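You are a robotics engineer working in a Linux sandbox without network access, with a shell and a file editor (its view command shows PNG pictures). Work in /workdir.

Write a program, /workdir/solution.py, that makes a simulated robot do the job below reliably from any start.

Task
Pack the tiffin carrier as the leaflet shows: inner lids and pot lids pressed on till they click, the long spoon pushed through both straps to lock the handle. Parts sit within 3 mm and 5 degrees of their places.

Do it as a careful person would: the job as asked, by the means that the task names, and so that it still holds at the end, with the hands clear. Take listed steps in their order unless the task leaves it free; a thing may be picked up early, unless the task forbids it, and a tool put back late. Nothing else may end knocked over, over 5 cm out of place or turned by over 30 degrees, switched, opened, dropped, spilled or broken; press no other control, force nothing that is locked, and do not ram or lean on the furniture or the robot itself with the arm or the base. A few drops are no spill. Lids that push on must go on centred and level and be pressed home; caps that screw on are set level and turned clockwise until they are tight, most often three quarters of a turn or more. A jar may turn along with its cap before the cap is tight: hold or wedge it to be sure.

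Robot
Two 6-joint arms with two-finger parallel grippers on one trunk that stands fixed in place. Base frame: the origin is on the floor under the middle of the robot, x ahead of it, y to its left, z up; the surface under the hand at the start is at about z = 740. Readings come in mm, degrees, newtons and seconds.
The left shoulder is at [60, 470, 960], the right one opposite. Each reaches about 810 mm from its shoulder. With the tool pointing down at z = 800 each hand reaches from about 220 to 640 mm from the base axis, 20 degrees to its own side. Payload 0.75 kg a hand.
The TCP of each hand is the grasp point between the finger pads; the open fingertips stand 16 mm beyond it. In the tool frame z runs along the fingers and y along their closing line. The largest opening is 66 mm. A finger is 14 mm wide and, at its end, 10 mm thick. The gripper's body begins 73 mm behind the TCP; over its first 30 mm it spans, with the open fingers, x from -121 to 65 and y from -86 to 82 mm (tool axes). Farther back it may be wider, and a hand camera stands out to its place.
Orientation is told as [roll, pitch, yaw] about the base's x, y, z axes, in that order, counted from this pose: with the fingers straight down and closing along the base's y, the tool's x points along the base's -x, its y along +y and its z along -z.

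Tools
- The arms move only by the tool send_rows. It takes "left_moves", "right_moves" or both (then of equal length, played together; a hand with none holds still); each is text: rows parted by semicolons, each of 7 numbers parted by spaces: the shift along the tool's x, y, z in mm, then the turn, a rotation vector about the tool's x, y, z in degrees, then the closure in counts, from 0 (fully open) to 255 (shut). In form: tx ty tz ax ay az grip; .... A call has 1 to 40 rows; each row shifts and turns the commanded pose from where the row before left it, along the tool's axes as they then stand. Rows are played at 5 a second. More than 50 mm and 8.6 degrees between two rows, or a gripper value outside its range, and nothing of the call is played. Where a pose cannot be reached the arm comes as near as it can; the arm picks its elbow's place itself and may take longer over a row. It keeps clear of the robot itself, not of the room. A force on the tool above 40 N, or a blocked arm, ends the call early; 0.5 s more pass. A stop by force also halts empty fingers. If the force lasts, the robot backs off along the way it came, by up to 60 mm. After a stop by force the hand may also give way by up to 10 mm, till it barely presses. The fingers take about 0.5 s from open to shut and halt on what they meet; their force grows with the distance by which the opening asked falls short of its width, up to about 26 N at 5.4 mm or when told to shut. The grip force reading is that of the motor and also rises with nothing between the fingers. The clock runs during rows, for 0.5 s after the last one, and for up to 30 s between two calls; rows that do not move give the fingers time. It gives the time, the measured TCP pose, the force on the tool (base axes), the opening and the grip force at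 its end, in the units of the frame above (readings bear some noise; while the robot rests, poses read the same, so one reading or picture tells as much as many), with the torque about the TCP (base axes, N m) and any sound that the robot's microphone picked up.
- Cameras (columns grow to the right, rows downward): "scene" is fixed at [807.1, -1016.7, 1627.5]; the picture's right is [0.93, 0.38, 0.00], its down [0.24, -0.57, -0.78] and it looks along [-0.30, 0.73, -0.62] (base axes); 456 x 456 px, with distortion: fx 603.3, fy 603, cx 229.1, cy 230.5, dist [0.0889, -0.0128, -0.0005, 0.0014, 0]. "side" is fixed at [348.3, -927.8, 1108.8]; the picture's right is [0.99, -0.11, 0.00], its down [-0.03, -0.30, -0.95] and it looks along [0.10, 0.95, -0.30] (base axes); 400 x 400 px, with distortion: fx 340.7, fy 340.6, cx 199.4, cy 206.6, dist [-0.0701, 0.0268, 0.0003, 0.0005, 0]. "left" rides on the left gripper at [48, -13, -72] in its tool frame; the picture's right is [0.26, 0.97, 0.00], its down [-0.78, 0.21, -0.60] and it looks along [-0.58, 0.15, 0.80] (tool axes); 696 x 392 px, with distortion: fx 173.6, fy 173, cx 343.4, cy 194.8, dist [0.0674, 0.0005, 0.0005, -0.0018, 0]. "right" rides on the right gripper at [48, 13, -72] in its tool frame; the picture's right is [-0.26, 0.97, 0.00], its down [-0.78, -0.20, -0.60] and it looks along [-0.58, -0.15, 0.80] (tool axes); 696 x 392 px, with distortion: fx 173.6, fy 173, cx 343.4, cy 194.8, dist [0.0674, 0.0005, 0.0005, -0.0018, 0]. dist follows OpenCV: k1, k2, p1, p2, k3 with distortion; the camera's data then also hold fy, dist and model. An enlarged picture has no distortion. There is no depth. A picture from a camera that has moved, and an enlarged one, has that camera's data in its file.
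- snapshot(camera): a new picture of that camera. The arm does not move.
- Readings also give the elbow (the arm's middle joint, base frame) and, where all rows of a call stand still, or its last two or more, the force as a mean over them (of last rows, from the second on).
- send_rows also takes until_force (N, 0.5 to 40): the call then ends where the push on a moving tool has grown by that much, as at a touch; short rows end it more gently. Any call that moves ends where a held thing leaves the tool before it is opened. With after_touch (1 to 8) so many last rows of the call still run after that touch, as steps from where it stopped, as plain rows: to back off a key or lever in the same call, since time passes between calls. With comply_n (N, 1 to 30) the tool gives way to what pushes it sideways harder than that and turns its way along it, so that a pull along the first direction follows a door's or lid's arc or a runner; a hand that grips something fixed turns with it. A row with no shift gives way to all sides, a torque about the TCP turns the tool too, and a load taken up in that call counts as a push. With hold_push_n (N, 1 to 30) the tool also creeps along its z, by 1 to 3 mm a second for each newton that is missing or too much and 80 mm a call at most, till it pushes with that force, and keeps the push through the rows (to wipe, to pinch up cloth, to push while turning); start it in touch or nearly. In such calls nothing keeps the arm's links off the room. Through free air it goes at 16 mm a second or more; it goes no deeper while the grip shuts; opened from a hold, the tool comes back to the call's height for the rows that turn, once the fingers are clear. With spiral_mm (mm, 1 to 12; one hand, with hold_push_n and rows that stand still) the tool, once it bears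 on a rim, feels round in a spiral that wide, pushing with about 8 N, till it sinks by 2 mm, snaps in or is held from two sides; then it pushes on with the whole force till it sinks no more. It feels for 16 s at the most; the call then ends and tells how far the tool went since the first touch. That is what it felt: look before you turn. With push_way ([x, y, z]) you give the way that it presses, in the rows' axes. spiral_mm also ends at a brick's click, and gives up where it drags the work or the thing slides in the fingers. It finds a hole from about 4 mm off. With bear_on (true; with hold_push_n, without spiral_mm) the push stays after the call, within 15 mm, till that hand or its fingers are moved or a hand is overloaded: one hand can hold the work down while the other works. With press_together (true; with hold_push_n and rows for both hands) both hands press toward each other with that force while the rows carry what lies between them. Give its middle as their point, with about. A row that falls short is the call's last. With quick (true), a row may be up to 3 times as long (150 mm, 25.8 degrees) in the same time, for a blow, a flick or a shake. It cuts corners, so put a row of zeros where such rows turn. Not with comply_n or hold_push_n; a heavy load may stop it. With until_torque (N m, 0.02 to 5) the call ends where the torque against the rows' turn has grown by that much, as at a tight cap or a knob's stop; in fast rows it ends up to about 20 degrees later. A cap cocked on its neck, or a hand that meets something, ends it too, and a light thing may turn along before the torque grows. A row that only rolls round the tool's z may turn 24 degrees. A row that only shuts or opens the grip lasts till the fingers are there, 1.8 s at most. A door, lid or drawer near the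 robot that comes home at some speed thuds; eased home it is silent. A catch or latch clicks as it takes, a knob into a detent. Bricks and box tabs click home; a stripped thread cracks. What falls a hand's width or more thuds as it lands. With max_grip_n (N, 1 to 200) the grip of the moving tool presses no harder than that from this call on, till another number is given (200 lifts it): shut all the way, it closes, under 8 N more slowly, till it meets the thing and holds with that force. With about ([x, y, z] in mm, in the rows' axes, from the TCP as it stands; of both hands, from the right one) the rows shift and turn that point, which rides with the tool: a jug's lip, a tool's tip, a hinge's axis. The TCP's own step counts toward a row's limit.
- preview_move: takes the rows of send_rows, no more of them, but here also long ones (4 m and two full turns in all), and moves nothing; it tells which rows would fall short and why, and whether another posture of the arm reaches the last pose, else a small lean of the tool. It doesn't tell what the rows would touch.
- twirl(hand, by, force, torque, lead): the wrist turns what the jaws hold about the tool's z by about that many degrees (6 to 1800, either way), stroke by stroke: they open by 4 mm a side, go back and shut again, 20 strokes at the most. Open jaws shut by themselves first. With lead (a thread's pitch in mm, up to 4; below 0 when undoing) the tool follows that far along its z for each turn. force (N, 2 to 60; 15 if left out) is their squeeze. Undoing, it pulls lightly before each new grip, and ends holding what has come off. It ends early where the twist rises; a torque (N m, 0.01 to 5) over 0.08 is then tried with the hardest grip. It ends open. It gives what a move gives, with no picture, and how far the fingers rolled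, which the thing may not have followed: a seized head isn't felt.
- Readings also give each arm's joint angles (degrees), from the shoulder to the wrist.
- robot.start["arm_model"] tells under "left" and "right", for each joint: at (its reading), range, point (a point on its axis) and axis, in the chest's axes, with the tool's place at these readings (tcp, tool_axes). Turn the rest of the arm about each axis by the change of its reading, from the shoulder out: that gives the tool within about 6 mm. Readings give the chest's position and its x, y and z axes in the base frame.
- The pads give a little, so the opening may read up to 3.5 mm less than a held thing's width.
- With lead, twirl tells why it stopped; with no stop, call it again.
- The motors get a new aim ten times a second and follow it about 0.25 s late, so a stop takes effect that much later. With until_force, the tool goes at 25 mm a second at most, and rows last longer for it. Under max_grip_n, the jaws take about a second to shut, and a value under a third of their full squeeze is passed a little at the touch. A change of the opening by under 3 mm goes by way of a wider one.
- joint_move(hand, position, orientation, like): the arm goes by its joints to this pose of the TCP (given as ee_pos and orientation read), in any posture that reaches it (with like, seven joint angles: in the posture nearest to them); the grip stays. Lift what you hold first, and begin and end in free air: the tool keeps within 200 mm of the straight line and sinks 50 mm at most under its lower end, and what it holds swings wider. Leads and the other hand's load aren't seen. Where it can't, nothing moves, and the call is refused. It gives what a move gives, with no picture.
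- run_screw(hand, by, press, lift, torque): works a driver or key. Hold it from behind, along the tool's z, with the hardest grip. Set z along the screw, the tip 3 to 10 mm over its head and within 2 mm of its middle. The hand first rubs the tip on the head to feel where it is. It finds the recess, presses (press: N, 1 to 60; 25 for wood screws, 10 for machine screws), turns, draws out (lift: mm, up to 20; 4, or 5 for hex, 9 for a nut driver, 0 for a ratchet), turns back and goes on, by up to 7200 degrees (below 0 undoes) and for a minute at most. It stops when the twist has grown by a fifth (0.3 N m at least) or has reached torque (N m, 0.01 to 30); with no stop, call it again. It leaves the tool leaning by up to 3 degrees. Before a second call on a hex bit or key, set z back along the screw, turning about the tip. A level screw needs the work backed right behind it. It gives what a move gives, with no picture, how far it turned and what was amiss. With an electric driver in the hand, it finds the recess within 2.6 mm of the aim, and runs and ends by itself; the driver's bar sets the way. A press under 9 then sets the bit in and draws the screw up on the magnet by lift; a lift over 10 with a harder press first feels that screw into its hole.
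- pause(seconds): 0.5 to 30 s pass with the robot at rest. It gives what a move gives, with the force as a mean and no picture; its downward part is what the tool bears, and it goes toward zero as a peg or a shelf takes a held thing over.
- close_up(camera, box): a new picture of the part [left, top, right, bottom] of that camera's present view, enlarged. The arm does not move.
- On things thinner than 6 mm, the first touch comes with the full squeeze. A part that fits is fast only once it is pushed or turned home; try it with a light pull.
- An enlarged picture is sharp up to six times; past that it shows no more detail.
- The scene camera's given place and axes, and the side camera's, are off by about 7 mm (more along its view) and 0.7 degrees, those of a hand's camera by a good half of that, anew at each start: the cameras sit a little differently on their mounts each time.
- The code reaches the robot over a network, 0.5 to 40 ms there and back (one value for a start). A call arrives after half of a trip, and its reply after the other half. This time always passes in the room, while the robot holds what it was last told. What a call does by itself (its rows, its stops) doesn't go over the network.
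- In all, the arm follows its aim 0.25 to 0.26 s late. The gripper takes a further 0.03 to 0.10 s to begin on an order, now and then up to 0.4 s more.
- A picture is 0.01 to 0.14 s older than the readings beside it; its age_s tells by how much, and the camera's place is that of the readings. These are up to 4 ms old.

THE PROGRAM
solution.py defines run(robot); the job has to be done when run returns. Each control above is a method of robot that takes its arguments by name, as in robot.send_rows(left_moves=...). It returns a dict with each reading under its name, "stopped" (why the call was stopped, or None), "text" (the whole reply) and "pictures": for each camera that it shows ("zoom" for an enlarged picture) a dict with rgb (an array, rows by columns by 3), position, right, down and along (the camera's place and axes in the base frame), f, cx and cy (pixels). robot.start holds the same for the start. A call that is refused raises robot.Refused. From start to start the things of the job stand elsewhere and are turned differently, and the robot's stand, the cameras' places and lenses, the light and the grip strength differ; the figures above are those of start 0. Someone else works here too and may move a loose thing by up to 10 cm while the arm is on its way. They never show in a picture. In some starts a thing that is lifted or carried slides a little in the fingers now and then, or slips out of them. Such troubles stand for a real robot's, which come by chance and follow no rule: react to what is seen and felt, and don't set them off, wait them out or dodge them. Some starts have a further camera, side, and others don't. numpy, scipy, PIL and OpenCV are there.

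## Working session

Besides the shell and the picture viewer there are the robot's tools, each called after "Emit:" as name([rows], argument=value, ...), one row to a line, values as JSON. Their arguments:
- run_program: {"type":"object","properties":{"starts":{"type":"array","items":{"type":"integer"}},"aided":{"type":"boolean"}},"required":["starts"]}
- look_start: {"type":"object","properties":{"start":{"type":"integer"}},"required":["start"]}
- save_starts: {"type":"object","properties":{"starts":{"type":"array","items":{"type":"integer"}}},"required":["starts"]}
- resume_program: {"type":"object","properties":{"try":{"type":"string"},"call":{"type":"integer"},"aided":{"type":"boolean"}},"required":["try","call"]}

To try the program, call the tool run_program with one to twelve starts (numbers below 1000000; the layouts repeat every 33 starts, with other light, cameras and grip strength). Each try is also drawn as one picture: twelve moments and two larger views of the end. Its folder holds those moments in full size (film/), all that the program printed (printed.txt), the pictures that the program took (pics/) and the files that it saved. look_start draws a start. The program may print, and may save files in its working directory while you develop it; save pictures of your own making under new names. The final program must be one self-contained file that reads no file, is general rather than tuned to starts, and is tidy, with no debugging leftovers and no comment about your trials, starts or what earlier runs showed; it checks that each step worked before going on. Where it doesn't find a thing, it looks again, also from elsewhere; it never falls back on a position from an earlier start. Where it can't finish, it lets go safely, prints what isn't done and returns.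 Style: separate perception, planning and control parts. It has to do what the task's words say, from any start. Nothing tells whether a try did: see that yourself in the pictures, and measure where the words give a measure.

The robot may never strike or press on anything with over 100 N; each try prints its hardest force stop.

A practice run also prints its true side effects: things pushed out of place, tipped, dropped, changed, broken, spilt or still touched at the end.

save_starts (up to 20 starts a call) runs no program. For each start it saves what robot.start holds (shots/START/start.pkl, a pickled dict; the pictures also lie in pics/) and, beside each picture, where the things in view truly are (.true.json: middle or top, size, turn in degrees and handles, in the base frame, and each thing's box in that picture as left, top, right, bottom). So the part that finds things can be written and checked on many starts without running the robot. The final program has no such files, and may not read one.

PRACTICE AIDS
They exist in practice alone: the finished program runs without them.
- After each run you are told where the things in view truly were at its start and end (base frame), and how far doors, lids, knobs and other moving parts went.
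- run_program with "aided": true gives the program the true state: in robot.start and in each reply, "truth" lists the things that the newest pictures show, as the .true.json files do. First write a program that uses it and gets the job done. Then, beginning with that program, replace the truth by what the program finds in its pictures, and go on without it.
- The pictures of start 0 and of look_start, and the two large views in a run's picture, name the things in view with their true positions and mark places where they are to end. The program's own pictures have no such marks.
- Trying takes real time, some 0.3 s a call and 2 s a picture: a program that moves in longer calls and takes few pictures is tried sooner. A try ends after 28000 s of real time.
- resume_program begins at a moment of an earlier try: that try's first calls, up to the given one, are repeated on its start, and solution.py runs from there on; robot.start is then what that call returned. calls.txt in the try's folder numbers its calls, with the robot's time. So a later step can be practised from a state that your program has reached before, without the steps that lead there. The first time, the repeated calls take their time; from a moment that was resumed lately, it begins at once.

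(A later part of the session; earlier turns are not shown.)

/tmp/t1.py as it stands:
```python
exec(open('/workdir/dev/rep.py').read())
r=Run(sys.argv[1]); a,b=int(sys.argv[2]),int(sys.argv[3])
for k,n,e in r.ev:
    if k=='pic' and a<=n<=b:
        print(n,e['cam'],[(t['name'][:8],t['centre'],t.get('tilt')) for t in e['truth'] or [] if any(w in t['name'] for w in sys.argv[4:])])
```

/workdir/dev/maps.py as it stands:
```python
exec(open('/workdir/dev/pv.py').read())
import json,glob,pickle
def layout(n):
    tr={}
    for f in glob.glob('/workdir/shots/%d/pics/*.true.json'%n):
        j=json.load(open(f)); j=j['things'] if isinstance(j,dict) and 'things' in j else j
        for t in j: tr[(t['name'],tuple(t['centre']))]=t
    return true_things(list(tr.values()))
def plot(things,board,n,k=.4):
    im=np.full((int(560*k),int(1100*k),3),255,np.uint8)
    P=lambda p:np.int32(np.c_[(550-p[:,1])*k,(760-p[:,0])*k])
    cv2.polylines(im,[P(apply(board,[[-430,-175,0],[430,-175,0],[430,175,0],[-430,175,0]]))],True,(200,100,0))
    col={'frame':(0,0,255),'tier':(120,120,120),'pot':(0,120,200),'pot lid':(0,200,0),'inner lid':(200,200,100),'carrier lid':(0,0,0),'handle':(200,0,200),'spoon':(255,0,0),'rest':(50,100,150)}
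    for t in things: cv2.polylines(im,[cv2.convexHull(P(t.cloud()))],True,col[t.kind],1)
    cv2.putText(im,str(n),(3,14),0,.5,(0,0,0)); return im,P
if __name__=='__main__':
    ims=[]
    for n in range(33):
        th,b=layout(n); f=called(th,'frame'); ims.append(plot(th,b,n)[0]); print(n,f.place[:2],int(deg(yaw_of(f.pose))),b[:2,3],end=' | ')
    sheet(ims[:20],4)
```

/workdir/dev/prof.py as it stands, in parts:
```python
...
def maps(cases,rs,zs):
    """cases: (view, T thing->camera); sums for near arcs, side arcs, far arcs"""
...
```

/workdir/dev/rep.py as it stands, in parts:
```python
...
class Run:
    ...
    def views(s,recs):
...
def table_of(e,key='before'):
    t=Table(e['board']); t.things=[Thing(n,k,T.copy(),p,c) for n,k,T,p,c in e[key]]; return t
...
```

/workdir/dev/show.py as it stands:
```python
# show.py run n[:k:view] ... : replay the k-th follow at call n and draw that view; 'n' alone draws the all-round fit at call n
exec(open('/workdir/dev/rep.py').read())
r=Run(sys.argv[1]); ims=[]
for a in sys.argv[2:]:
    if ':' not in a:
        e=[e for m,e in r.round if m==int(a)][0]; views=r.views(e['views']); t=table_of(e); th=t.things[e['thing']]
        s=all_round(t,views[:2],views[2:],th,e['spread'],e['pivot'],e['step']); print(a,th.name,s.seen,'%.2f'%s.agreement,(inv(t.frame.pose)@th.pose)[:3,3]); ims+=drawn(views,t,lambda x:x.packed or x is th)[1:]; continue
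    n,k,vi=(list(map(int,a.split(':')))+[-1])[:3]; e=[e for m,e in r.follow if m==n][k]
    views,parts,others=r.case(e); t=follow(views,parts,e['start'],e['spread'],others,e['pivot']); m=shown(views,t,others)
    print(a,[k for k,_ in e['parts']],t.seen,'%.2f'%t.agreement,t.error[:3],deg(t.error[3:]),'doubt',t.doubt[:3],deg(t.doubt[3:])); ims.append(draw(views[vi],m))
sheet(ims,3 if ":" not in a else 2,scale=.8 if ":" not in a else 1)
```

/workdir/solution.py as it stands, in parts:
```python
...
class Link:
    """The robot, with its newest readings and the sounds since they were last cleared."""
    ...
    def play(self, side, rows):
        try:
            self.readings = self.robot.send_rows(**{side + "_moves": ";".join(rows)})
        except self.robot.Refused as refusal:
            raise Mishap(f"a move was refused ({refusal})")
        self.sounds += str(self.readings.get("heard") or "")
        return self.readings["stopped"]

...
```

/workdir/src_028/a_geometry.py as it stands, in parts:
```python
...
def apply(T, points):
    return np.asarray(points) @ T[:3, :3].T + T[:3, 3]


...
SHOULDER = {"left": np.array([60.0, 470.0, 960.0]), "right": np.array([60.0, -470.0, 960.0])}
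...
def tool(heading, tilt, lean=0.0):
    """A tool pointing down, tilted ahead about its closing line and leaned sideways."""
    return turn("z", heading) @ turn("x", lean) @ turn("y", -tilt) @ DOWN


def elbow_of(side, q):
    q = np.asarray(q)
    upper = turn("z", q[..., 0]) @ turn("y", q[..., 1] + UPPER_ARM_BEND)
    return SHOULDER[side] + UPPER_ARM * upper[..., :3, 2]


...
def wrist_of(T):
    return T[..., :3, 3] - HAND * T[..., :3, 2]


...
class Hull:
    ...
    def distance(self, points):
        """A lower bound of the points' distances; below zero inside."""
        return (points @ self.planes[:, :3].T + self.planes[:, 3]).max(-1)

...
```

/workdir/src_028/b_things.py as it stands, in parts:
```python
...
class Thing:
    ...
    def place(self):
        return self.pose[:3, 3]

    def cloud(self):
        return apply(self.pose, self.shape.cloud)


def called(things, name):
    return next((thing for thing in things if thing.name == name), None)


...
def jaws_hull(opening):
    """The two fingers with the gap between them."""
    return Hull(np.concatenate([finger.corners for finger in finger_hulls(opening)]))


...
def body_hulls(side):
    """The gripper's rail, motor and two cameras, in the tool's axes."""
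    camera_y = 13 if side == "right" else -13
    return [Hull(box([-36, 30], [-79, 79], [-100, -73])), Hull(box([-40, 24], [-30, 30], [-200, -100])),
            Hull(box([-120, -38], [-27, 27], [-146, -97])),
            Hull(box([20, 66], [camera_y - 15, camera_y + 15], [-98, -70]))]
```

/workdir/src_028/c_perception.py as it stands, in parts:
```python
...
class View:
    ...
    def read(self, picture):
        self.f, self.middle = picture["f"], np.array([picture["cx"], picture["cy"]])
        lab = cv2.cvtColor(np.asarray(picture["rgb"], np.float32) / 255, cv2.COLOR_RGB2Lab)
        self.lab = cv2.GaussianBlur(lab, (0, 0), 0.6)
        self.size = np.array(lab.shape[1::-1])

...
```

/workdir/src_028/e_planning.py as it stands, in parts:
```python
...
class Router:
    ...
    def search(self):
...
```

```bash
cd /workdir; grep -E "survey m|== pick|align\*|inspect" runs/028_start15/log.txt | cut -c1-215; head -c 900 runs/028_start1/calls.txt | tail -c 500
```

```text
[37 66] survey missing [] board (512.2 -29.7) l(-1.1 0.4 0.1 3.7 -1.1 1.3)(6.8 -2.3 -6.6) r(1.0 0.6 -0.2 -3.3 -0.7 2.6)(-2.5 -1.4 -4.1)
[37 66] == pick rice tier right rating 28 tilt 8 heading 70>90 
[65 131]    align* (1.6 1.3 14.0) ERR(-0.4 0.3 0.0) hand(-0.2 -0.0 0.1)(-0.2 0.0 0.2) lean 0.2/0 fr (466.1 -27.5 751.6) 0.0 -91.1 WFAIL2 WFAIL4 122/95 173/87 =173/87
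[81 144]    inspect True stack 1,1 | (-0.1 0.8 0.9) 0.3 TRUE(1.0 1.0 0.0) tilt 0 frame (465.0 -27.0) -91.0 WFAIL2 WFAIL3 115/95 238/81 =238/81
[81 144] == pick dal tier left rating 21 tilt 40 heading -60>-41 
[112 186]    align* (-1.3 -0.1 15.5) ERR(0.9 0.8 0.5) hand(-0.3 -0.2 0.1)(-0.2 0.2 0.1) lean 0.2/0 fr (466.9 -26.5 752.6) 0.4 -90.5 W3 W4 191/85 364/79 =361/81
[138 211]    inspect True stack 0,-1 -1,-0 | (-0.1 -0.8 0.0) 0.2 TRUE(0.0 -1.0 0.0) tilt 0 frame (465.0 -28.0) -91.0 W1 W3 118/83 460/79 =462/87
[138 211] == pick inner lid left rating 21 tilt 40 heading 0>-11 
[167 246]    align* (0.7 -1.0 14.9) ERR(0.7 -0.0 1.4) hand(0.4 0.2 -0.2)(0.0 -0.6 0.1) lean 0.6/1 fr (467.3 -25.7 752.0) 0.2 -92.9 W2 W3 271/89 83/90 =83/90 210/95
[179 255]    inspect True stack -1,-1 -1,-0 | (-0.5 -1.2 1.1) 0.1 TRUE(-1.0 -1.0 0.5) tilt 0 frame (465.0 -28.0) -91.0 W2 W5 292/93 116/93 =114/96
[179 255] == pick rasam tier left rating 27 tilt 30 heading 0>-40 
[208 293]    align* (-0.0 -1.1 15.5) ERR(0.4 -0.9 0.5) hand(-0.1 -0.1 -0.1)(-0.2 0.0 0.0) lean 0.2/0 fr (466.9 -26.1 752.2) 0.3 -90.8 W2 W3 248/91 353/79 =356/80
[229 312]    inspect True stack -2,-1 -1,-1 -1,-0 | (-1.6 -1.6 0.3) 0.2 TRUE(-2.0 -1.1 0.0) tilt 0 frame (465.0 -28.0) -91.0 W1 W3 217/82 380/95 =377/95
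[229 312] == pick inner lid left rating 21 tilt 40 heading 50>-12 
[258 347]    align* (1.3 -0.2 12.8) ERR(1.3 -0.2 1.3) hand(0.1 0.2 -0.2)(0.6 -0.4 -0.0) lean 0.7/1 fr (466.6 -26.2 752.2) 0.2 -90.7 W3 W3 205/89 77/87 =79/84 176/89
[270 357]    inspect True stack -2,-2 -2,-1 -1,-0 | (-2.3 -1.7 1.2) 0.2 TRUE(-2.0 -2.0 0.5) tilt 0 frame (465.0 -28.0) -91.0 W2 W4 281/87 115/93 =115/94
[270 357] == pick empty tier right rating 30 tilt 15 heading 80>89 
[301 397]    align* (1.2 1.6 16.0) ERR(0.4 -0.6 1.0) hand(-0.1 -0.0 0.1)(0.0 0.1 -0.3) lean 0.5/0 fr (465.9 -27.9 751.4) 0.3 -90.4 W3 WFAIL0 298/94 319/78 =319/84
[317 409]    inspect True stack -1,-2 -2,-1 -1,-0 -1,-1 | (-1.1 -0.9 1.0) 0.1 TRUE(-1.0 -1.0 0.0) tilt 0 frame (465.0 -28.0) -91.0 W3 WFAIL0 204/95 346/83 =348/83
[317 409] == pick cashew pot right rating 22 tilt 21 heading -20>4 
[346 448]    align* (2.7 0.3 8.6) ERR(0.4 -1.4 0.1) hand(0.1 0.1 -0.8)(1.0 0.6 0.1) lean 2.0/2 fr (467.4 -26.8 752.1) 0.1 -92.6 W3 WFAIL3 113/88 134/94 =131/96
[357 457]    inspect True stack -1,-2 -2,-1 -1,-0 -1,-1 | (0.1 -0.6 0.6) 0.3 TRUE(-0.6 -1.1 0.5) tilt 0 frame (465.0 -28.0) -91.0 W1 WFAIL4 186/94 302/93 =300/97
[357 457] == pick spice pot right rating 19 tilt 31 heading 65>93 
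[386 493]    align* (1.0 1.6 14.7) ERR(0.2 -1.7 -0.8) hand(0.1 0.3 -0.6)(-0.1 0.7 0.3) lean 0.7/1 fr (465.4 -27.6 752.7) 0.3 -90.5 W2 WFAIL4 167/86 96/97 =96/96
[412 518]    inspect True stack -1,-2 -2,-1 -1,-0 -2,-2 | (0.2 -1.3 1.3) 0.9 TRUE(-2.3 -1.9 0.5) tilt 0 frame (465.0 -28.0) -91.0 W3 WFAIL3 210/98 234/99 =218/98
[412 518] == pick pot lid right rating 16 tilt 30 heading -70>-22 
[441 554]    align* (1.7 1.0 10.9) ERR(0.7 -2.0 -0.1) hand(-0.1 0.2 0.1)(0.4 1.2 0.1) lean 1.4/1 fr (467.4 -27.2 752.6) 0.4 -94.3 W6 W5 222/82 116/74 =118/83 88/82
[467 574]    inspect True stack -1,-2 -2,-1 -1,-0 -2,-2 | (-1.3 -1.6 0.4) 0.2 TRUE(-3.4 -3.2 0.0) tilt 0 frame (465.0 -28.0) -91.0 W3 W5 271/79 137/74 =125/76
[467 574] == pick pot lid right rating 26 tilt 42 heading -5>65 
[496 612]    align* (1.7 0.9 16.1) ERR(0.7 -0.1 0.1) hand(0.2 -0.0 0.1)(0.1 -0.4 -0.0) lean 0.6/0 fr (466.0 -27.7 752.7) 0.3 -92.5 W2 WFAIL3 150/92 87/87 =87/87 94/89
[532 644]    inspect True stack -2,-2 -2,-1 -1,-0 -2,-2 | (-0.9 -1.4 0.4) 0.2 TRUE(-2.2 -2.0 0.0) tilt 0 frame (465.0 -28.0) -91.0 W2 WFAIL2 204/93 80/97 =81/96
[532 644] == pick cashew pot's lid left rating 7 tilt 40 heading -32>-31 again
[543 664]    inspect False stack -2,-2 -2,-1 -1,-0 -2,-2 | (-3.0 -3.8 0.6) 0.2 TRUE(-3.6 -4.7 0.0) tilt 0 frame (465.0 -28.0) -91.0 353/74 W1 W3 280/88 135/82 =111/89
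[555 673]    align* (0.6 -2.0 19.4) ERR(1.0 -1.0 1.4) hand(-1.1 -1.1 1.4)(-0.3 0.8 -0.3) lean 1.0/0 fr (468.3 -25.9 752.4) 0.2 -91.3 W1 W4 232/80 110/92 =110/94
[566 683]    inspect True stack -1,-2 -2,-1 -1,-0 -2,-2 | (-2.2 -1.6 0.5) 0.2 TRUE(-2.7 -1.7 0.0) tilt 0 frame (465.0 -28.0) -91.0 W2 W4 289/86 82/100 =82/100
[566 683] == pick carrier lid right rating 21 tilt 40 heading 64>17 
[597 730]    align* (2.4 0.4 16.7) ERR(0.4 -1.2 0.7) hand(-0.1 0.1 -0.1)(0.4 -0.4 0.0) lean 0.9/1 fr (466.7 -27.2 752.0) 0.2 -91.7 W2 WFAIL4 111/90 242/87 =267/85
[608 738]    inspect False stack -1,-2 -2,-1 -1,-0 -2,-2 | (-1.8 -1.8 0.9) 0.3 TRUE(-2.9 -2.1 0.0) tilt 0 frame (465.0 -28.0) -91.0 W2 WFAIL20 99/88 329/86 =329/85
[608 738] == pick carrier lid right rating 30 tilt 30 heading 18>16 again
[617 753]    inspect True stack -1,-2 -2,-1 -1,-0 -2,-2 | (-1.3 -1.9 -0.1) 1.1 TRUE(-2.9 -2.1 0.0) tilt 0 frame (465.0 -28.0) -91.0 262/76 W2 WFAIL3 108/89 181/86 =181/88
[617 753] == pick handle right rating 27 tilt 36 heading -77>99 
[643 794]    align* (1.2 -1.2 33.7) ERR(1.2 -3.2 -0.3) hand(0.9 -0.7 0.7)(-0.3 -0.4 -0.2) lean 0.4/0 fr (465.7 -26.0 751.9) 0.1 -91.6 W2 WFAIL0 84/92 488/79 =492/86
[670 816]    inspect False stack -2,-2 -2,-1 -1,-0 -2,-2 | (4.3 1.9 -1.3) 0.4 TRUE(-1.0 -0.0 0.0) tilt 0 frame (465.0 -28.0) -91.0 W2 WFAIL0 96/92 455/83 =456/86
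[670 816] == pick handle right rating 30 tilt 41 heading 105>105 again
[679 826]    inspect False stack -2,-2 -2,-1 -1,-0 -2,-2 | (4.1 1.9 -1.3) 0.2 TRUE(-1.0 -0.0 0.0) tilt 0 frame (465.0 -28.0) -91.0 82/84 W5 WFAIL0 105/91 456/80 =456/88
[691 837]    align* (-0.5 -0.1 33.0) ERR(1.5 -4.1 -1.0) hand(0.4 -0.1 1.3)(-0.0 0.2 -0.4) lean 0.2/0 fr (465.8 -25.1 752.1) 0.2 -92.0 W3 WFAIL3 95/93 477/73 =486/86
[714 854]    align* (0.8 -0.2 27.4) ERR(0.8 -4.2 -0.6) hand(0.6 -0.8 0.0)(-0.8 -0.7 -0.5) lean 1.5/2 fr (466.0 -25.4 752.2) 0.2 -91.7 W3 WFAIL2 99/90 477/68 =482/82
[741 876]    inspect True stack -2,-2 -2,-1 -1,-0 -2,-2 | (2.9 0.7 -1.0) 0.1 TRUE(-1.0 -1.0 0.0) tilt 0 frame (465.0 -28.0) -91.0 W2 WFAIL4 84/90 451/81 =456/87
[741 876] == pick spoon right rating 27 tilt 22 heading 89>89 
[762 902]    align* (-3.6 -181.2 2.3) ERR(0.3 -3.2 0.3) hand(-0.8 0.1 -1.2)(-0.2 0.1 0.1) lean 0.9/1 fr (470.5 -24.6 752.5) 0.6 -92.8 W3 W3 584/70 467/70 =469/80
[768 907]    align* (-3.6 -157.9 2.6) ERR(-1.7 -3.8 3.6) hand(-0.5 -0.2 1.5)(-0.2 1.2 0.2) lean 0.8/1 fr (469.0 -21.6 751.5) 0.1 -93.0 W3 W8 585/72 449/61 =449/61
[784 916]    align* (-8.0 -150.9 -1.7) ERR(-0.9 -1.9 1.3) hand(1.7 0.6 -2.0)(-0.1 -2.6 -0.6) lean 2.3/2 fr (470.0 -25.6 752.3) 0.2 -89.8 W6 W8 583/80 444/71 =371/92
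[814 933]    align* (-1.3 -31.9 -1.6) ERR(-1.3 -0.9 1.4) hand(0.0 0.0 -0.0)(-0.0 -0.0 -0.0) lean 0.4/1 fr (470.3 -27.3 752.7) 0.3 -89.9 W1 W1 604/72 353/76 =348/80
[842 948]    inspect True stack -2,2 -1,2 -1,1 -2,3 | (-1.7 1.6 -2.3) 3.6 TRUE(-1.0 2.0 -3.0) tilt 1 frame (468.0 -26.0) -90.0 W2 W1 670/77 278/82 =268/84
22 45.5 s send_rows
23 45.5 s close_up
24 47.7 s send_rows
25 47.7 s close_up
26 50.3 s send_rows
27 50.4 s close_up
28 53.9 s send_rows
29 54.0 s close_up
30 57.3 s send_rows
31 57.4 s close_up
32 60.0 s send_rows
33 60.0 s close_up
34 63.6 s send_rows
35 63.6 s close_up
36 67.0 s send_rows
37 97.0 s close_up
38 103.8 s send_rows
39 108.5 s send_rows
40 108.5 s close_up
41 109.0 s close_up
42 110.9 s send_rows
43 111.0 s close_up
44 112.2 s send_rows
45 113.3 s send_rows
46 114.5 s send_rows
47
```

```bash
cd /workdir; cat > /tmp/t9.py <<'EOF'
exec(open('/workdir/dev/maps.py').read().split("if __name__")[0])
for n in range(33):
    th,b=layout(n); f=called(th,'frame'); d=lambda p:[int(norm((p-SHOULDER[s])[:2])) for s in ('left','right')]
    print(n,'frame',f.place[:2].astype(int),d(f.place),*[(k[:4],d(called(th,k).place)) for k in('rice tier','dal tier','rasam tier')])
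EOF
python3 /tmp/t9.py; grep -h " lag " runs/026*/log.txt runs/028*/log.txt | sort -k4 -n | tail -22 | cut -c1-120
```

```text
0 frame [415  20] [573, 605] ('rice', [782, 590]) ('dal ', [605, 826]) ('rasa', [581, 1019])
1 frame [465 120] [535, 715] ('rice', [742, 690]) ('dal ', [673, 979]) ('rasa', [557, 1056])
2 frame [460 -27] [637, 596] ('rice', [847, 603]) ('dal ', [633, 806]) ('rasa', [591, 936])
3 frame [415  20] [573, 605] ('rice', [782, 590]) ('dal ', [569, 814]) ('rasa', [548, 948])
4 frame [465 120] [535, 715] ('rice', [742, 690]) ('dal ', [634, 970]) ('rasa', [570, 1084])
5 frame [465  70] [569, 675] ('rice', [777, 660]) ('dal ', [684, 982]) ('rasa', [527, 1053])
6 frame [465  70] [569, 675] ('rice', [777, 660]) ('dal ', [654, 925]) ('rasa', [517, 984])
7 frame [465  20] [605, 635] ('rice', [814, 632]) ('dal ', [612, 845]) ('rasa', [521, 968])
8 frame [415 -80] [654, 527] ('rice', [862, 541]) ('dal ', [675, 770]) ('rasa', [527, 891])
9 frame [465  70] [569, 675] ('rice', [777, 660]) ('dal ', [590, 884]) ('rasa', [579, 1016])
10 frame [465 -30] [643, 598] ('rice', [866, 620]) ('dal ', [630, 799]) ('rasa', [628, 972])
11 frame [415  70] [534, 646] ('rice', [774, 644]) ('dal ', [602, 882]) ('rasa', [580, 1031])
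12 frame [465 -30] [643, 598] ('rice', [852, 608]) ('dal ', [688, 827]) ('rasa', [536, 904])
13 frame [415  70] [534, 646] ('rice', [785, 609]) ('dal ', [623, 886]) ('rasa', [571, 1055])
14 frame [411 -26] [607, 565] ('rice', [830, 570]) ('dal ', [657, 845]) ('rasa', [495, 920])
15 frame [465 -30] [643, 598] ('rice', [852, 608]) ('dal ', [704, 854]) ('rasa', [596, 963])
16 frame [415  20] [573, 605] ('rice', [782, 590]) ('dal ', [667, 858]) ('rasa', [583, 1010])
17 frame [415  70] [534, 646] ('rice', [744, 620]) ('dal ', [545, 854]) ('rasa', [491, 1009])
18 frame [415 -30] [613, 565] ('rice', [822, 564]) ('dal ', [596, 774]) ('rasa', [524, 925])
19 frame [465  70] [569, 675] ('rice', [777, 660]) ('dal ', [635, 911]) ('rasa', [558, 1043])
20 frame [415  20] [573, 605] ('rice', [782, 590]) ('dal ', [569, 814]) ('rasa', [605, 997])
21 frame [415 -30] [613, 565] ('rice', [822, 564]) ('dal ', [669, 821]) ('rasa', [611, 968])
22 frame [422  78] [533, 656] ('rice', [744, 620]) ('dal ', [615, 870]) ('rasa', [582, 999])
23 frame [426  -2] [597, 594] ('rice', [782, 590]) ('dal ', [619, 879]) ('rasa', [500, 979])
24 frame [415  20] [573, 605] ('rice', [782, 590]) ('dal ', [503, 773]) ('rasa', [538, 961])
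25 frame [415  20] [573, 605] ('rice', [782, 590]) ('dal ', [619, 849]) ('rasa', [545, 999])
26 frame [415  20] [573, 605] ('rice', [863, 576]) ('dal ', [608, 841]) ('rasa', [585, 1012])
27 frame [415  70] [534, 646] ('rice', [746, 655]) ('dal ', [592, 879]) ('rasa', [525, 1017])
28 frame [465  70] [569, 675] ('rice', [777, 660]) ('dal ', [646, 965]) ('rasa', [545, 1056])
29 frame [415  20] [573, 605] ('rice', [782, 590]) ('dal ', [593, 826]) ('rasa', [495, 976])
30 frame [465 -30] [643, 598] ('rice', [852, 608]) ('dal ', [638, 807]) ('rasa', [609, 949])
31 frame [415 -30] [613, 565] ('rice', [822, 564]) ('dal ', [695, 852]) ('rasa', [550, 960])
32 frame [415  70] [534, 646] ('rice', [801, 589]) ('dal ', [568, 886]) ('rasa', [488, 1007])
[71 138]      lag 32 (65.1 49.2 68.2 -28.7 28.5 39.0) (-0.2 -2.3 -0.5 0.5 -0.5 -1.0)
[93 173]      lag 32 (-30.9 57.3 44.4 -12.8 45.3 8.8) (-0.1 -2.5 0.1 0.4 -1.0 0.7)
[98 172]      lag 32 (-26.0 54.3 52.3 -35.3 43.9 48.7) (0.0 -2.4 -0.5 0.6 -0.2 0.4)
[51 115]      lag 33 (41.2 47.2 65.8 -11.6 28.2 23.8) (0.2 -2.8 0.4 -0.8 -1.0 -0.0)
[53 117]      lag 33 (42.8 48.3 65.0 -18.3 28.5 26.4) (-0.1 -2.4 -0.3 -0.7 -0.6 -0.3)
[108 188]      lag 35 (-30.6 50.2 61.5 -29.4 37.2 46.5) (-0.2 -2.7 -0.3 0.8 -0.5 -0.0)
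[75 145]      lag 35 (68.1 49.7 67.2 -32.6 28.5 37.9) (-0.1 -2.4 -0.9 0.4 -0.1 -0.9)
[76 146]      lag 35 (68.1 49.3 66.8 -33.1 28.9 37.9) (-0.2 -2.5 -0.7 0.2 -0.4 -0.5)
[250 363]      lag 38 (-64.6 53.7 56.3 4.9 41.8 -6.4) (-0.1 -2.6 -0.8 -1.4 -0.4 0.9)
[250 364]      lag 40 (-59.0 61.8 39.7 5.1 50.8 -10.2) (-0.4 -2.4 -1.5 -1.2 0.8 0.1)
[380 520]      lag 40 (42.7 56.4 15.4 14.1 93.7 -10.3) (0.2 -2.8 -1.8 0.7 3.0 0.5)
[634 967]      lag 40 (-59.8 51.5 57.9 20.2 38.8 25.6) (-0.2 -2.8 -0.9 -1.6 -0.3 0.4)
[385 529]      lag 50 (51.9 28.8 64.6 12.8 73.0 -5.2) (0.4 -4.9 -0.9 -0.1 2.5 1.0)
[386 530]      lag 50 (51.9 28.5 65.3 12.7 72.3 -4.9) (0.4 -4.5 -1.6 -0.0 3.2 0.6)
[409 565]      lag 51 (54.9 40.6 50.9 -25.7 80.9 74.6) (0.2 -5.3 0.3 -0.4 1.5 -0.7)
[414 571]      lag 52 (54.7 39.7 53.2 -25.8 78.7 75.8) (0.2 -5.6 0.5 0.2 1.3 -0.7)
[415 572]      lag 52 (54.7 39.3 54.3 -25.7 77.6 76.6) (0.2 -5.4 -0.0 0.2 1.7 -1.2)
[421 578]      lag 58 (54.7 39.3 53.7 -25.8 78.0 76.3) (0.3 -5.2 -1.5 0.3 2.5 -1.6)
[506 686]      lag 61 (44.8 34.5 62.4 16.9 54.8 -32.1) (0.3 -5.1 -1.5 -0.1 2.7 0.9)
[537 727]      lag 63 (28.8 67.3 42.9 53.6 40.8 -75.5) (0.2 -7.8 4.7 1.1 0.6 -0.8)
[51 120]      lag 65 (44.5 58.3 50.6 -7.9 36.0 7.0) (-0.2 -5.6 0.7 -0.3 -0.9 -0.5)
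[538 728]      lag 70 (28.8 63.9 43.6 51.7 42.9 -73.1) (0.2 -7.5 3.1 0.8 0.4 -0.2)
```

```bash
cd /workdir; cat > dev/insp.py <<'EOF'
import sys,re,glob,numpy as np
np.set_printoptions(precision=1,suppress=True,linewidth=200)
rows={}; per={}
for f in sorted(glob.glob('/workdir/runs/%s_start*/log.txt'%sys.argv[1])):
    s=re.findall(r'start(\d+)',f)[0]
    for l in open(f):
        m=re.search(r'== pick (.*?) (left|right) rating',l)
        if m: name,side=m[1],m[2]
        m=re.search(r'inspect (\w+).*\| \((\S+) (\S+) \S+\).*TRUE\((\S+) (\S+) ',l)
        if m:
            k='pot lid' if 'pot' in name and 'lid' in name else name.split()[-1] if 'lid' not in name else name
            v=np.array(m.groups()[1:],float); rows.setdefault((k,side),[]).append(np.r_[v,m[1]=='True']); per.setdefault((s,side),[]).append(v[:2]-v[2:])
for k,v in sorted(rows.items()):
    v=np.array(v); e=v[:,:2]-v[:,2:4]; a=v[v[:,4]>0]
    print('%-24s n%3d rej%2d'%(k,len(v),(v[:,4]==0).sum()),'est-true mean',e.mean(0),'sd',e.std(0),'| true mean',a[:,2:4].mean(0),'sd',a[:,2:4].std(0),'| est mean',a[:,:2].mean(0),'sd',a[:,:2].std(0))
print(' '.join('%s%s%s'%(k[0],k[1][0],np.mean(v,0)) for k,v in per.items()))
EOF
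python3 dev/insp.py 028;  python3 dev/insp.py 026
```

```text
('carrier lid', 'left')  n  5 rej 0 est-true mean [-0.1 -0. ] sd [0.3 0.3] | true mean [-1.2 -0.2] sd [0.7 0.7] | est mean [-1.3 -0.2] sd [0.8 0.5]
('carrier lid', 'right') n  6 rej 1 est-true mean [0.6 0.2] sd [0.6 0.4] | true mean [-0.8 -0.8] sd [1.1 0.8] | est mean [-0.3 -0.7] sd [0.8 0.8]
('handle', 'right')      n 12 rej 2 est-true mean [2.  0.7] sd [1.8 0.8] | true mean [-0.9 -0.2] sd [0.5 0.6] | est mean [0.4 0.2] sd [1.1 0.6]
('inner lid', 'left')    n 19 rej 0 est-true mean [-0.4  0.1] sd [0.5 0.5] | true mean [-0.7 -0.7] sd [1.1 1.2] | est mean [-1.  -0.6] sd [1.1 1.1]
('inner lid', 'right')   n  1 rej 0 est-true mean [-0.4  0. ] sd [0. 0.] | true mean [ 0. -1.] sd [0. 0.] | est mean [-0.4 -1. ] sd [0. 0.]
('pot', 'left')          n  9 rej 1 est-true mean [-0.3  0.3] sd [0.4 0.5] | true mean [-0.9 -0.3] sd [1. 1.] | est mean [-1.1 -0.1] sd [0.8 0.6]
('pot', 'right')         n 14 rej 2 est-true mean [0.1 0.2] sd [1.  0.6] | true mean [-0.6 -0.3] sd [0.7 0.8] | est mean [-0.5 -0.1] sd [0.9 0.9]
('pot lid', 'left')      n 27 rej 7 est-true mean [-0.4  0.2] sd [0.8 0.4] | true mean [-0.3 -0.4] sd [1.2 1. ] | est mean [-0.7 -0.3] sd [1. 1.]
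('pot lid', 'right')     n 17 rej 7 est-true mean [0.6 0.4] sd [0.7 0.5] | true mean [-0.9 -1. ] sd [1.1 1.1] | est mean [-0.2 -0.6] sd [0.7 0.7]
('spoon', 'right')       n 18 rej 8 est-true mean [-0.2 -0.1] sd [1.1 1. ] | true mean [-0.2  0.5] sd [1.2 0.9] | est mean [-0.1  0.9] sd [1.2 0.8]
('tier', 'left')         n 26 rej 1 est-true mean [0.1 0.1] sd [0.5 0.5] | true mean [-0.6 -0.4] sd [1.1 0.9] | est mean [-0.5 -0.4] sd [0.9 0.8]
('tier', 'right')        n 19 rej 2 est-true mean [0.1 0.1] sd [0.9 0.6] | true mean [-0.1 -0.2] sd [0.6 0.6] | est mean [-0.2 -0. ] sd [0.8 0.7]
1r[-0.6 -0.1] 11r[1.4 0.2] 11l[0.2 0.2] 13r[0.3 0.3] 13l[-0.2  0.3] 14r[0.6 0.4] 14l[0.  0.3] 15r[1.8 0.7] 15l[0.3 0.1] 17r[0.8 0.9] 17l[-0.1  0.2] 20r[-0.5  0.3] 20l[-0.7  0.1] 21r[-0.3 -0.1] 21l[-0.4  0.2] 30r[ 0.3 -0.5] 30l[ 0.1 -0.1] 5r[0.7 0. ] 6r[-0.1  0.2] 6l[-0.8 -0.2] 8r[ 0.4 -0. ] 8l[ 0.  -0.1]
('carrier lid', 'left')  n 13 rej 5 est-true mean [-0.2  0.1] sd [0.6 0.4] | true mean [-0.8 -1.4] sd [0.5 0.8] | est mean [-1.  -1.5] sd [0.5 0.8]
('carrier lid', 'right') n  3 rej 0 est-true mean [0.  0.1] sd [0.2 0.4] | true mean [ 0.3 -0.3] sd [0.5 0.5] | est mean [ 0.4 -0.3] sd [0.5 0.1]
('handle', 'left')       n  4 rej 0 est-true mean [-0.9  0.5] sd [2.5 0.6] | true mean [0.5 0. ] sd [0.5 0. ] | est mean [-0.4  0.5] sd [2.1 0.6]
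('handle', 'right')      n  7 rej 0 est-true mean [-0.  -0.3] sd [0.8 0.7] | true mean [-0.4  0.3] sd [0.5 0.7] | est mean [-0.5  0. ] sd [0.7 0.5]
('inner lid', 'left')    n 24 rej 0 est-true mean [-0.3 -0.2] sd [0.7 0.4] | true mean [-0.4 -0.7] sd [0.9 1. ] | est mean [-0.7 -0.9] sd [1. 1.]
('pot', 'left')          n 23 rej 9 est-true mean [-0.2  0.1] sd [0.7 0.6] | true mean [-0.5 -0.2] sd [1.  1.3] | est mean [-0.7 -0.2] sd [0.9 1.1]
('pot', 'right')         n 14 rej 4 est-true mean [-0.1 -0.7] sd [0.6 1.2] | true mean [0.1 0.1] sd [0.9 1. ] | est mean [-0.1 -0.3] sd [0.7 0.9]
('pot lid', 'left')      n 31 rej18 est-true mean [-0.6 -0. ] sd [1.  0.5] | true mean [ 0.1 -0.3] sd [1.7 1.1] | est mean [-0.8 -0.3] sd [1.1 1. ]
('pot lid', 'right')     n 20 rej 9 est-true mean [-0.3  0.6] sd [0.5 2.1] | true mean [ 0.2 -0.7] sd [0.9 0.7] | est mean [-0.1 -0.3] sd [0.7 1.9]
('spoon', 'right')       n 18 rej 9 est-true mean [-0.6  0.5] sd [1.  1.2] | true mean [-0.5  0.6] sd [1.4 0.8] | est mean [-1.   0.6] sd [0.8 0.6]
('tier', 'left')         n 31 rej 0 est-true mean [0.  0.1] sd [0.6 0.4] | true mean [-0.5 -0.4] sd [0.7 0.8] | est mean [-0.5 -0.3] sd [0.8 0.7]
('tier', 'right')        n 18 rej 1 est-true mean [-0.1 -0.2] sd [0.5 0.5] | true mean [ 0.2 -0.3] sd [0.7 0.7] | est mean [ 0.  -0.4] sd [0.5 0.7]
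11r[0.5 1. ] 11l[-0.1 -0.1] 12r[-0.2 -0.1] 12l[-0.1  0.2] 19r[0.1 0.6] 19l[-0.5  0.1] 2r[-0.6 -0.1] 2l[0.2 0.3] 22r[-0.1 -0.9] 22l[-1.1 -0.6] 23r[-0.1  0.8] 23l[0.2 0. ] 27r[-0.7  1. ] 27l[-0.5  0.2] 28r[0.5 0. ] 28l[0.6 0.2] 30r[ 0.2 -0.3] 30l[ 0.  -0.1] 31r[-0.  -0.5] 31l[ 0.4 -0. ] 7r[-0.1 -0.5] 7l[-0.2  0. ] 9r[-1.5  0.2] 9l[-1.1  0.3]
```

```bash
cd /workdir; awk -F'[][ ]' '$2>=714' runs/028_start15/log.txt | cut -c1-200 | tail -42; python3 /tmp/t1.py 028_start15 735 790 "carrier frame" "carrier lid" "empty tier" "long spoon" | cut -c1-200
```

```text
[725 865]      bear 0 (1.4 -2.4 4.9) F (-4.5 -4.9 -0.1)
[726 866]      bear 0 (1.7 -2.5 4.8) F (-4.4 -4.8 1.2)
[727 866]      bear 0 (1.1 -0.6 5.0) F (4.7 4.6 1.4)
[728 867]      bear 0 (0.4 1.0 4.9) F (5.0 5.2 1.0)
[729 868]      bear 0 (-0.3 1.1 4.8) F (5.1 5.7 1.3)
[730 868]      bear 0 (-0.5 0.8 1.8) F (4.9 5.7 0.9)
[731 869]      bear 0 (0.5 -1.2 2.2) F (-2.6 -2.1 0.3)
[732 870]      bear 0 (0.7 -0.9 1.9) F (0.1 1.1 0.2)
[733 872]      bear 0 (0.6 -0.7 2.2) F (0.5 0.8 1.4)
[734 873]      bear 0 (0.8 -0.4 4.0) F (1.7 -0.6 2.1)
[741 876]    inspect True stack -2,-2 -2,-1 -1,-0 -2,-2 | (2.9 0.7 -1.0) 0.1 TRUE(-1.0 -1.0 0.0) tilt 0 frame (465.0 -28.0) -91.0 W2 WFAIL4 84/90 451/81 =456/87
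[741 876] == pick spoon right rating 27 tilt 22 heading 89>89 
[753 893]      glide (0.7 2.8 1.4)
[754 894]    grasp: seen-survey (-0.8 0.3 2.7) tool err (-2.5 0.0 0.0) width 28.2 138/98 276/97
[757 897]    lifted hand(0.3 -0.6 -0.6)(0.5 0.1 0.1) lean 10.5/11 w 28.2 125/95
[757 897]      route 40 high 20
[762 902]    align* (-3.6 -181.2 2.3) ERR(0.3 -3.2 0.3) hand(-0.8 0.1 -1.2)(-0.2 0.1 0.1) lean 0.9/1 fr (470.5 -24.6 752.5) 0.6 -92.8 W3 W3 584/70 467/70 =469/80
[764 907]      glide (0.3 -0.8 0.1)
[768 907]    align* (-3.6 -157.9 2.6) ERR(-1.7 -3.8 3.6) hand(-0.5 -0.2 1.5)(-0.2 1.2 0.2) lean 0.8/1 fr (469.0 -21.6 751.5) 0.1 -93.0 W3 W8 585/72 449/61 =449/61
[775 914]      glide (3.0 -5.3 0.2)
[778 914]      carrier went 5.0
[780 916]      glide (-1.8 2.4 0.7)
[784 916]    align* (-8.0 -150.9 -1.7) ERR(-0.9 -1.9 1.3) hand(1.7 0.6 -2.0)(-0.1 -2.6 -0.6) lean 2.3/2 fr (470.0 -25.6 752.3) 0.2 -89.8 W6 W8 583/80 444/71 =371/92
[791 922]      glide (0.8 -0.2 0.1)
[794 922]      carrier went 0.0
[796 924]      glide (-0.2 -0.7 -0.2)
[799 924]      carrier went 0.0
[800 926]      glide (0.9 -0.1 -0.0)
[803 926]      carrier went 0.0
[805 928]      glide (1.2 2.3 0.5)
[808 928]      carrier went 0.0
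[810 933]      glide (-0.7 0.4 -1.0)
[814 933]    align* (-1.3 -31.9 -1.6) ERR(-1.3 -0.9 1.4) hand(0.0 0.0 -0.0)(-0.0 -0.0 -0.0) lean 0.4/1 fr (470.3 -27.3 752.7) 0.3 -89.9 W1 W1 604/72 353/76 =348/80
[821 938]      glide (-0.8 -0.4 -0.5)
[824 938]      carrier went 0.0
[826 940]      glide (0.7 1.0 0.8)
[829 940]      carrier went 0.0
[830 942]      glide (0.9 0.1 -0.1)
[833 942]      carrier went 0.0
[835 944]      glide (0.1 0.1 -0.5)
[842 948]    inspect True stack -2,2 -1,2 -1,1 -2,3 | (-1.7 1.6 -2.3) 3.6 TRUE(-1.0 2.0 -3.0) tilt 1 frame (468.0 -26.0) -90.0 W2 W1 670/77 278/82 =268/84
[844 955] end cpu 175
738 right [('carrier ', [465.0, -28.0, 875.0], 0), ('empty ti', [463.0, -26.0, 928.0], 0), ('carrier ', [463.0, -25.0, 964.0], 0), ('long spo', [362.0, -22.0, 768.0], 11)]
739 right [('carrier ', [465.0, -28.0, 875.0], 0), ('empty ti', [463.0, -26.0, 928.0], 0), ('carrier ', [463.0, -25.0, 964.0], 0), ('long spo', [362.0, -22.0, 768.0], 11)]
740 left [('carrier ', [465.0, -28.0, 875.0], 0), ('empty ti', [463.0, -26.0, 928.0], 0), ('carrier ', [463.0, -25.0, 964.0], 0), ('long spo', [362.0, -22.0, 768.0], 11)]
741 scene [('carrier ', [465.0, -28.0, 875.0], 0), ('empty ti', [463.0, -26.0, 928.0], 0), ('carrier ', [463.0, -25.0, 964.0], 0), ('long spo', [362.0, -22.0, 768.0], 11)]
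745 right [('carrier ', [465.0, -28.0, 875.0], 0), ('empty ti', [463.0, -26.0, 928.0], 0), ('carrier ', [463.0, -25.0, 964.0], 0), ('long spo', [362.0, -22.0, 768.0], 11)]
746 right [('carrier ', [465.0, -28.0, 875.0], 0), ('empty ti', [463.0, -26.0, 928.0], 0), ('carrier ', [463.0, -25.0, 964.0], 0), ('long spo', [362.0, -22.0, 768.0], 11)]
748 right [('carrier ', [465.0, -28.0, 875.0], 0), ('empty ti', [463.0, -26.0, 928.0], 0), ('carrier ', [464.0, -25.0, 964.0], 0), ('long spo', [362.0, -22.0, 768.0], 11)]
757 right [('carrier ', [466.0, -26.0, 875.0], 0), ('empty ti', [470.0, -24.0, 930.0], 2), ('carrier ', [472.0, -24.0, 966.0], 2), ('long spo', [365.0, -24.0, 808.0], 11)]
759 right [('carrier ', [466.0, -26.0, 875.0], 0), ('empty ti', [469.0, -24.0, 928.0], 0), ('carrier ', [470.0, -24.0, 964.0], 0), ('long spo', [461.0, -226.0, 988.0], 1)]
760 right [('carrier ', [466.0, -26.0, 875.0], 0), ('empty ti', [469.0, -24.0, 928.0], 0), ('carrier ', [470.0, -24.0, 964.0], 0), ('long spo', [461.0, -226.0, 988.0], 1)]
761 left [('carrier ', [466.0, -26.0, 875.0], 0), ('empty ti', [469.0, -24.0, 928.0], 0), ('carrier ', [470.0, -24.0, 964.0], 0), ('long spo', [461.0, -226.0, 988.0], 1)]
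762 scene [('carrier ', [466.0, -26.0, 875.0], 0), ('empty ti', [469.0, -24.0, 928.0], 0), ('carrier ', [470.0, -24.0, 964.0], 0), ('long spo', [461.0, -226.0, 988.0], 1)]
765 right [('carrier ', [466.0, -26.0, 875.0], 0), ('empty ti', [469.0, -24.0, 928.0], 0), ('carrier ', [470.0, -24.0, 964.0], 0), ('long spo', [463.0, -202.0, 985.0], 1)]
766 right [('carrier ', [466.0, -26.0, 875.0], 0), ('empty ti', [469.0, -24.0, 928.0], 0), ('carrier ', [470.0, -24.0, 964.0], 0), ('long spo', [463.0, -202.0, 985.0], 1)]
767 left [('carrier ', [466.0, -26.0, 875.0], 0), ('empty ti', [469.0, -24.0, 928.0], 0), ('carrier ', [470.0, -24.0, 964.0], 0), ('long spo', [463.0, -202.0, 985.0], 1)]
768 scene [('carrier ', [466.0, -26.0, 875.0], 0), ('empty ti', [469.0, -24.0, 928.0], 0), ('carrier ', [470.0, -24.0, 964.0], 0), ('long spo', [463.0, -202.0, 985.0], 1)]
769 right [('carrier ', [466.0, -26.0, 875.0], 0), ('empty ti', [469.0, -24.0, 928.0], 0), ('carrier ', [470.0, -24.0, 964.0], 0), ('long spo', [463.0, -201.0, 985.0], 1)]
770 left [('carrier ', [466.0, -26.0, 875.0], 0), ('empty ti', [469.0, -24.0, 928.0], 0), ('carrier ', [470.0, -24.0, 964.0], 0), ('long spo', [463.0, -201.0, 985.0], 1)]
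771 scene [('carrier ', [466.0, -26.0, 875.0], 0), ('empty ti', [469.0, -24.0, 928.0], 0), ('carrier ', [470.0, -24.0, 964.0], 0), ('long spo', [463.0, -201.0, 985.0], 1)]
776 right [('carrier ', [468.0, -24.0, 876.0], 1), ('empty ti', [472.0, -22.0, 929.0], 1), ('carrier ', [473.0, -21.0, 965.0], 1), ('long spo', [468.0, -192.0, 983.0], 2)]
777 left [('carrier ', [468.0, -24.0, 876.0], 1), ('empty ti', [472.0, -22.0, 929.0], 1), ('carrier ', [473.0, -21.0, 965.0], 1), ('long spo', [468.0, -192.0, 983.0], 2)]
778 scene [('carrier ', [468.0, -24.0, 876.0], 1), ('empty ti', [472.0, -22.0, 929.0], 1), ('carrier ', [473.0, -21.0, 965.0], 1), ('long spo', [468.0, -192.0, 983.0], 2)]
781 right [('carrier ', [468.0, -26.0, 875.0], 0), ('empty ti', [471.0, -24.0, 928.0], 0), ('carrier ', [472.0, -24.0, 964.0], 0), ('long spo', [461.0, -197.0, 983.0], 2)]
782 right [('carrier ', [468.0, -26.0, 875.0], 0), ('empty ti', [471.0, -24.0, 928.0], 0), ('carrier ', [472.0, -24.0, 964.0], 0), ('long spo', [461.0, -197.0, 983.0], 2)]
783 left [('carrier ', [468.0, -26.0, 875.0], 0), ('empty ti', [471.0, -24.0, 928.0], 0), ('carrier ', [472.0, -24.0, 964.0], 0), ('long spo', [461.0, -197.0, 983.0], 2)]
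784 scene [('carrier ', [468.0, -26.0, 875.0], 0), ('empty ti', [471.0, -24.0, 928.0], 0), ('carrier ', [472.0, -24.0, 964.0], 0), ('long spo', [461.0, -197.0, 983.0], 2)]
785 right [('carrier ', [468.0, -26.0, 875.0], 0), ('empty ti', [471.0, -24.0, 928.0], 0), ('carrier ', [472.0, -24.0, 964.0], 0), ('long spo', [460.0, -198.0, 982.0], 2)]
786 left [('carrier ', [468.0, -26.0, 875.0], 0), ('empty ti', [471.0, -24.0, 928.0], 0), ('carrier ', [472.0, -24.0, 964.0], 0), ('long spo', [460.0, -198.0, 982.0], 2)]
787 scene [('carrier ', [468.0, -26.0, 875.0], 0), ('empty ti', [471.0, -24.0, 928.0], 0), ('carrier ', [472.0, -24.0, 964.0], 0), ('long spo', [460.0, -198.0, 982.0], 2)]
```

```bash
cd /workdir; cat > /tmp/t10.py <<'EOF'
exec(open('/workdir/dev/rep.py').read())
r=Run('028_start15')
for n,e in r.follow:
    if 744<=n<=758:
        v=r.views(e['views'])[-1]; T=v.tool(); print(n,T[:3,3],deg(v.q),'elbow',elbow_of('right',v.q),'wrist',wrist_of(T))
        st=[x for m,x in r.round if m<=n][-1]; t=table_of(st,'after')
        for th in t.things:
            if th.packed and th.kind in('tier','carrier lid','handle','frame'):
                c=apply(inv(T),th.cloud()); 
                ds=[h.distance(c) for h in [jaws_hull(50),*body_hulls('right')]]
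                print('   ',th.name,[ '%.0f'%d.min() for d in ds], c[np.min(ds,0).argmin()])
EOF
python3 /tmp/t10.py; python3 dev/show.py 028_start15 748 >/dev/null; ls runs/028_start15/film
```

```text
746 [ 369.8 -130.9  851.6] [ 38.9  22.7 103.2  30.1  45.1 -70.1] elbow [ 193.3 -362.6 1213.6] wrist [ 378.2 -205.8 1036.8]
    rasam tier ['47', '35', '62', '60', '77'] [-67.9 -96.3 -38. ]
    dal tier ['54', '80', '107', '104', '79'] [-56.  -66.6  11.6]
    rice tier ['64', '126', '153', '150', '123'] [-40.1 -65.8  58.2]
    empty tier ['46', '35', '42', '22', '88'] [-101.9  -48.4  -74.8]
    carrier lid ['58', '48', '46', '21', '104'] [-104.6  -46.5  -75.7]
    frame ['42', '29', '50', '52', '82'] [ -65.  -101.4  -44.8]
    handle ['60', '45', '44', '47', '101'] [ -80.6  -73.9 -111.3]
748 [ 367.1 -112.7  806.6] [ 39.3  32.   97.6  34.5  47.4 -72.1] elbow [ 222.6 -337.1 1182.5] wrist [ 396.5 -186.5  990.1]
    rasam tier ['28', '20', '29', '14', '74'] [-85.8 -38.9 -82.7]
    dal tier ['28', '21', '51', '49', '65'] [-53.4 -98.2 -52.3]
    rice tier ['40', '65', '92', '89', '70'] [-42.5 -65.6   2.3]
    empty tier ['47', '34', '33', '-4', '90'] [-113.6  -23.1 -111.7]
    carrier lid ['70', '50', '46', '-4', '106'] [-115.   -23.1 -124. ]
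    frame ['25', '14', '38', '32', '75'] [-50.4 -87.8 -58.9]
    handle ['88', '63', '42', '27', '102'] [ -82.1  -54.4 -167.2]
757 [ 367.2 -101.6  820.1] [ 39.9  32.   94.6  34.   50.6 -68.3] elbow [ 220.9 -335.3 1182.7] wrist [ 400.2 -176.2 1002.7]
    rasam tier ['19', '11', '23', '20', '64'] [-46.9 -82.5 -61.7]
    dal tier ['21', '27', '56', '55', '61'] [-44.8 -61.  -36.8]
    rice tier ['34', '71', '98', '95', '76'] [-29.2 -66.9   9.5]
    empty tier ['34', '22', '24', '-11', '78'] [-108.4  -16.  -109.7]
    carrier lid ['56', '37', '33', '-10', '93'] [-106.2  -17.2 -113. ]
    frame ['21', '8', '32', '28', '70'] [-43.9 -75.6 -66.8]
    handle ['78', '53', '29', '24', '89'] [ -69.1  -51.3 -159.6]
00_0s.png
01_30s.png
02_96s.png
03_123s.png
04_181s.png
05_230s.png
06_323s.png
07_403s.png
08_552s.png
09_689s.png
10_895s.png
11_955s.pngTraceback (most recent call last):
  File "/workdir/dev/show.py", line 6, in <module>
    e=[e for m,e in r.round if m==int(a)][0]; views=r.views(e['views']); t=table_of(e); th=t.things[e['thing']]
      ~~~~~~~~~~~~~~~~~~~~~~~~~~~~~~~~~~~^^^
IndexError: list index out of range
```

```bash
cd /workdir; python3 /tmp/t1.py 028_start1 40 58 "rice tier" "empty tier" | cut -c1-200; cat src/[a-g]_*.py > solution.py; cat >> solution.py <<'EOF'

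def run(robot):
    np.set_printoptions(precision=1,suppress=True,linewidth=200)
    link=Link(robot); side='right'
    def go(v,n=2):
        R=link.tool(side)[:3,:3]; s=R.T@np.array(v,float)/n
        st=link.play(side,['%.3f %.3f %.3f 0 0 0 255'%tuple(s)]*n+['0 0 0 0 0 0 255']*3); r=link.readings
        print(v,np.array(r['right_ee_pos']),'F',np.array(r['right_force']),'q',np.array(r['right_joint angles'])[[0,1,3,5]],'w',r['right_grip_width'],st and st[:60])
    go((0,0,0))
    for k in range(7): go((0,0,12))
    for k in range(6): go((-3,-9,0))
    for k in range(3): go((0,0,12))
EOF
```

```text
40 right [('rice tie', [600.0, -40.0, 777.0], 0), ('empty ti', [450.0, -40.0, 777.0], 0)]
41 right [('rice tie', [600.0, -40.0, 777.0], 0), ('empty ti', [450.0, -40.0, 777.0], 0)]
43 right [('rice tie', [600.0, -40.0, 777.0], 0), ('empty ti', [450.0, -40.0, 777.0], 0)]
52 right [('rice tie', [598.0, -41.0, 779.0], 3), ('empty ti', [450.0, -40.0, 777.0], 0)]
55 right [('rice tie', [578.0, -101.0, 804.0], 3), ('empty ti', [450.0, -40.0, 777.0], 0)]
```

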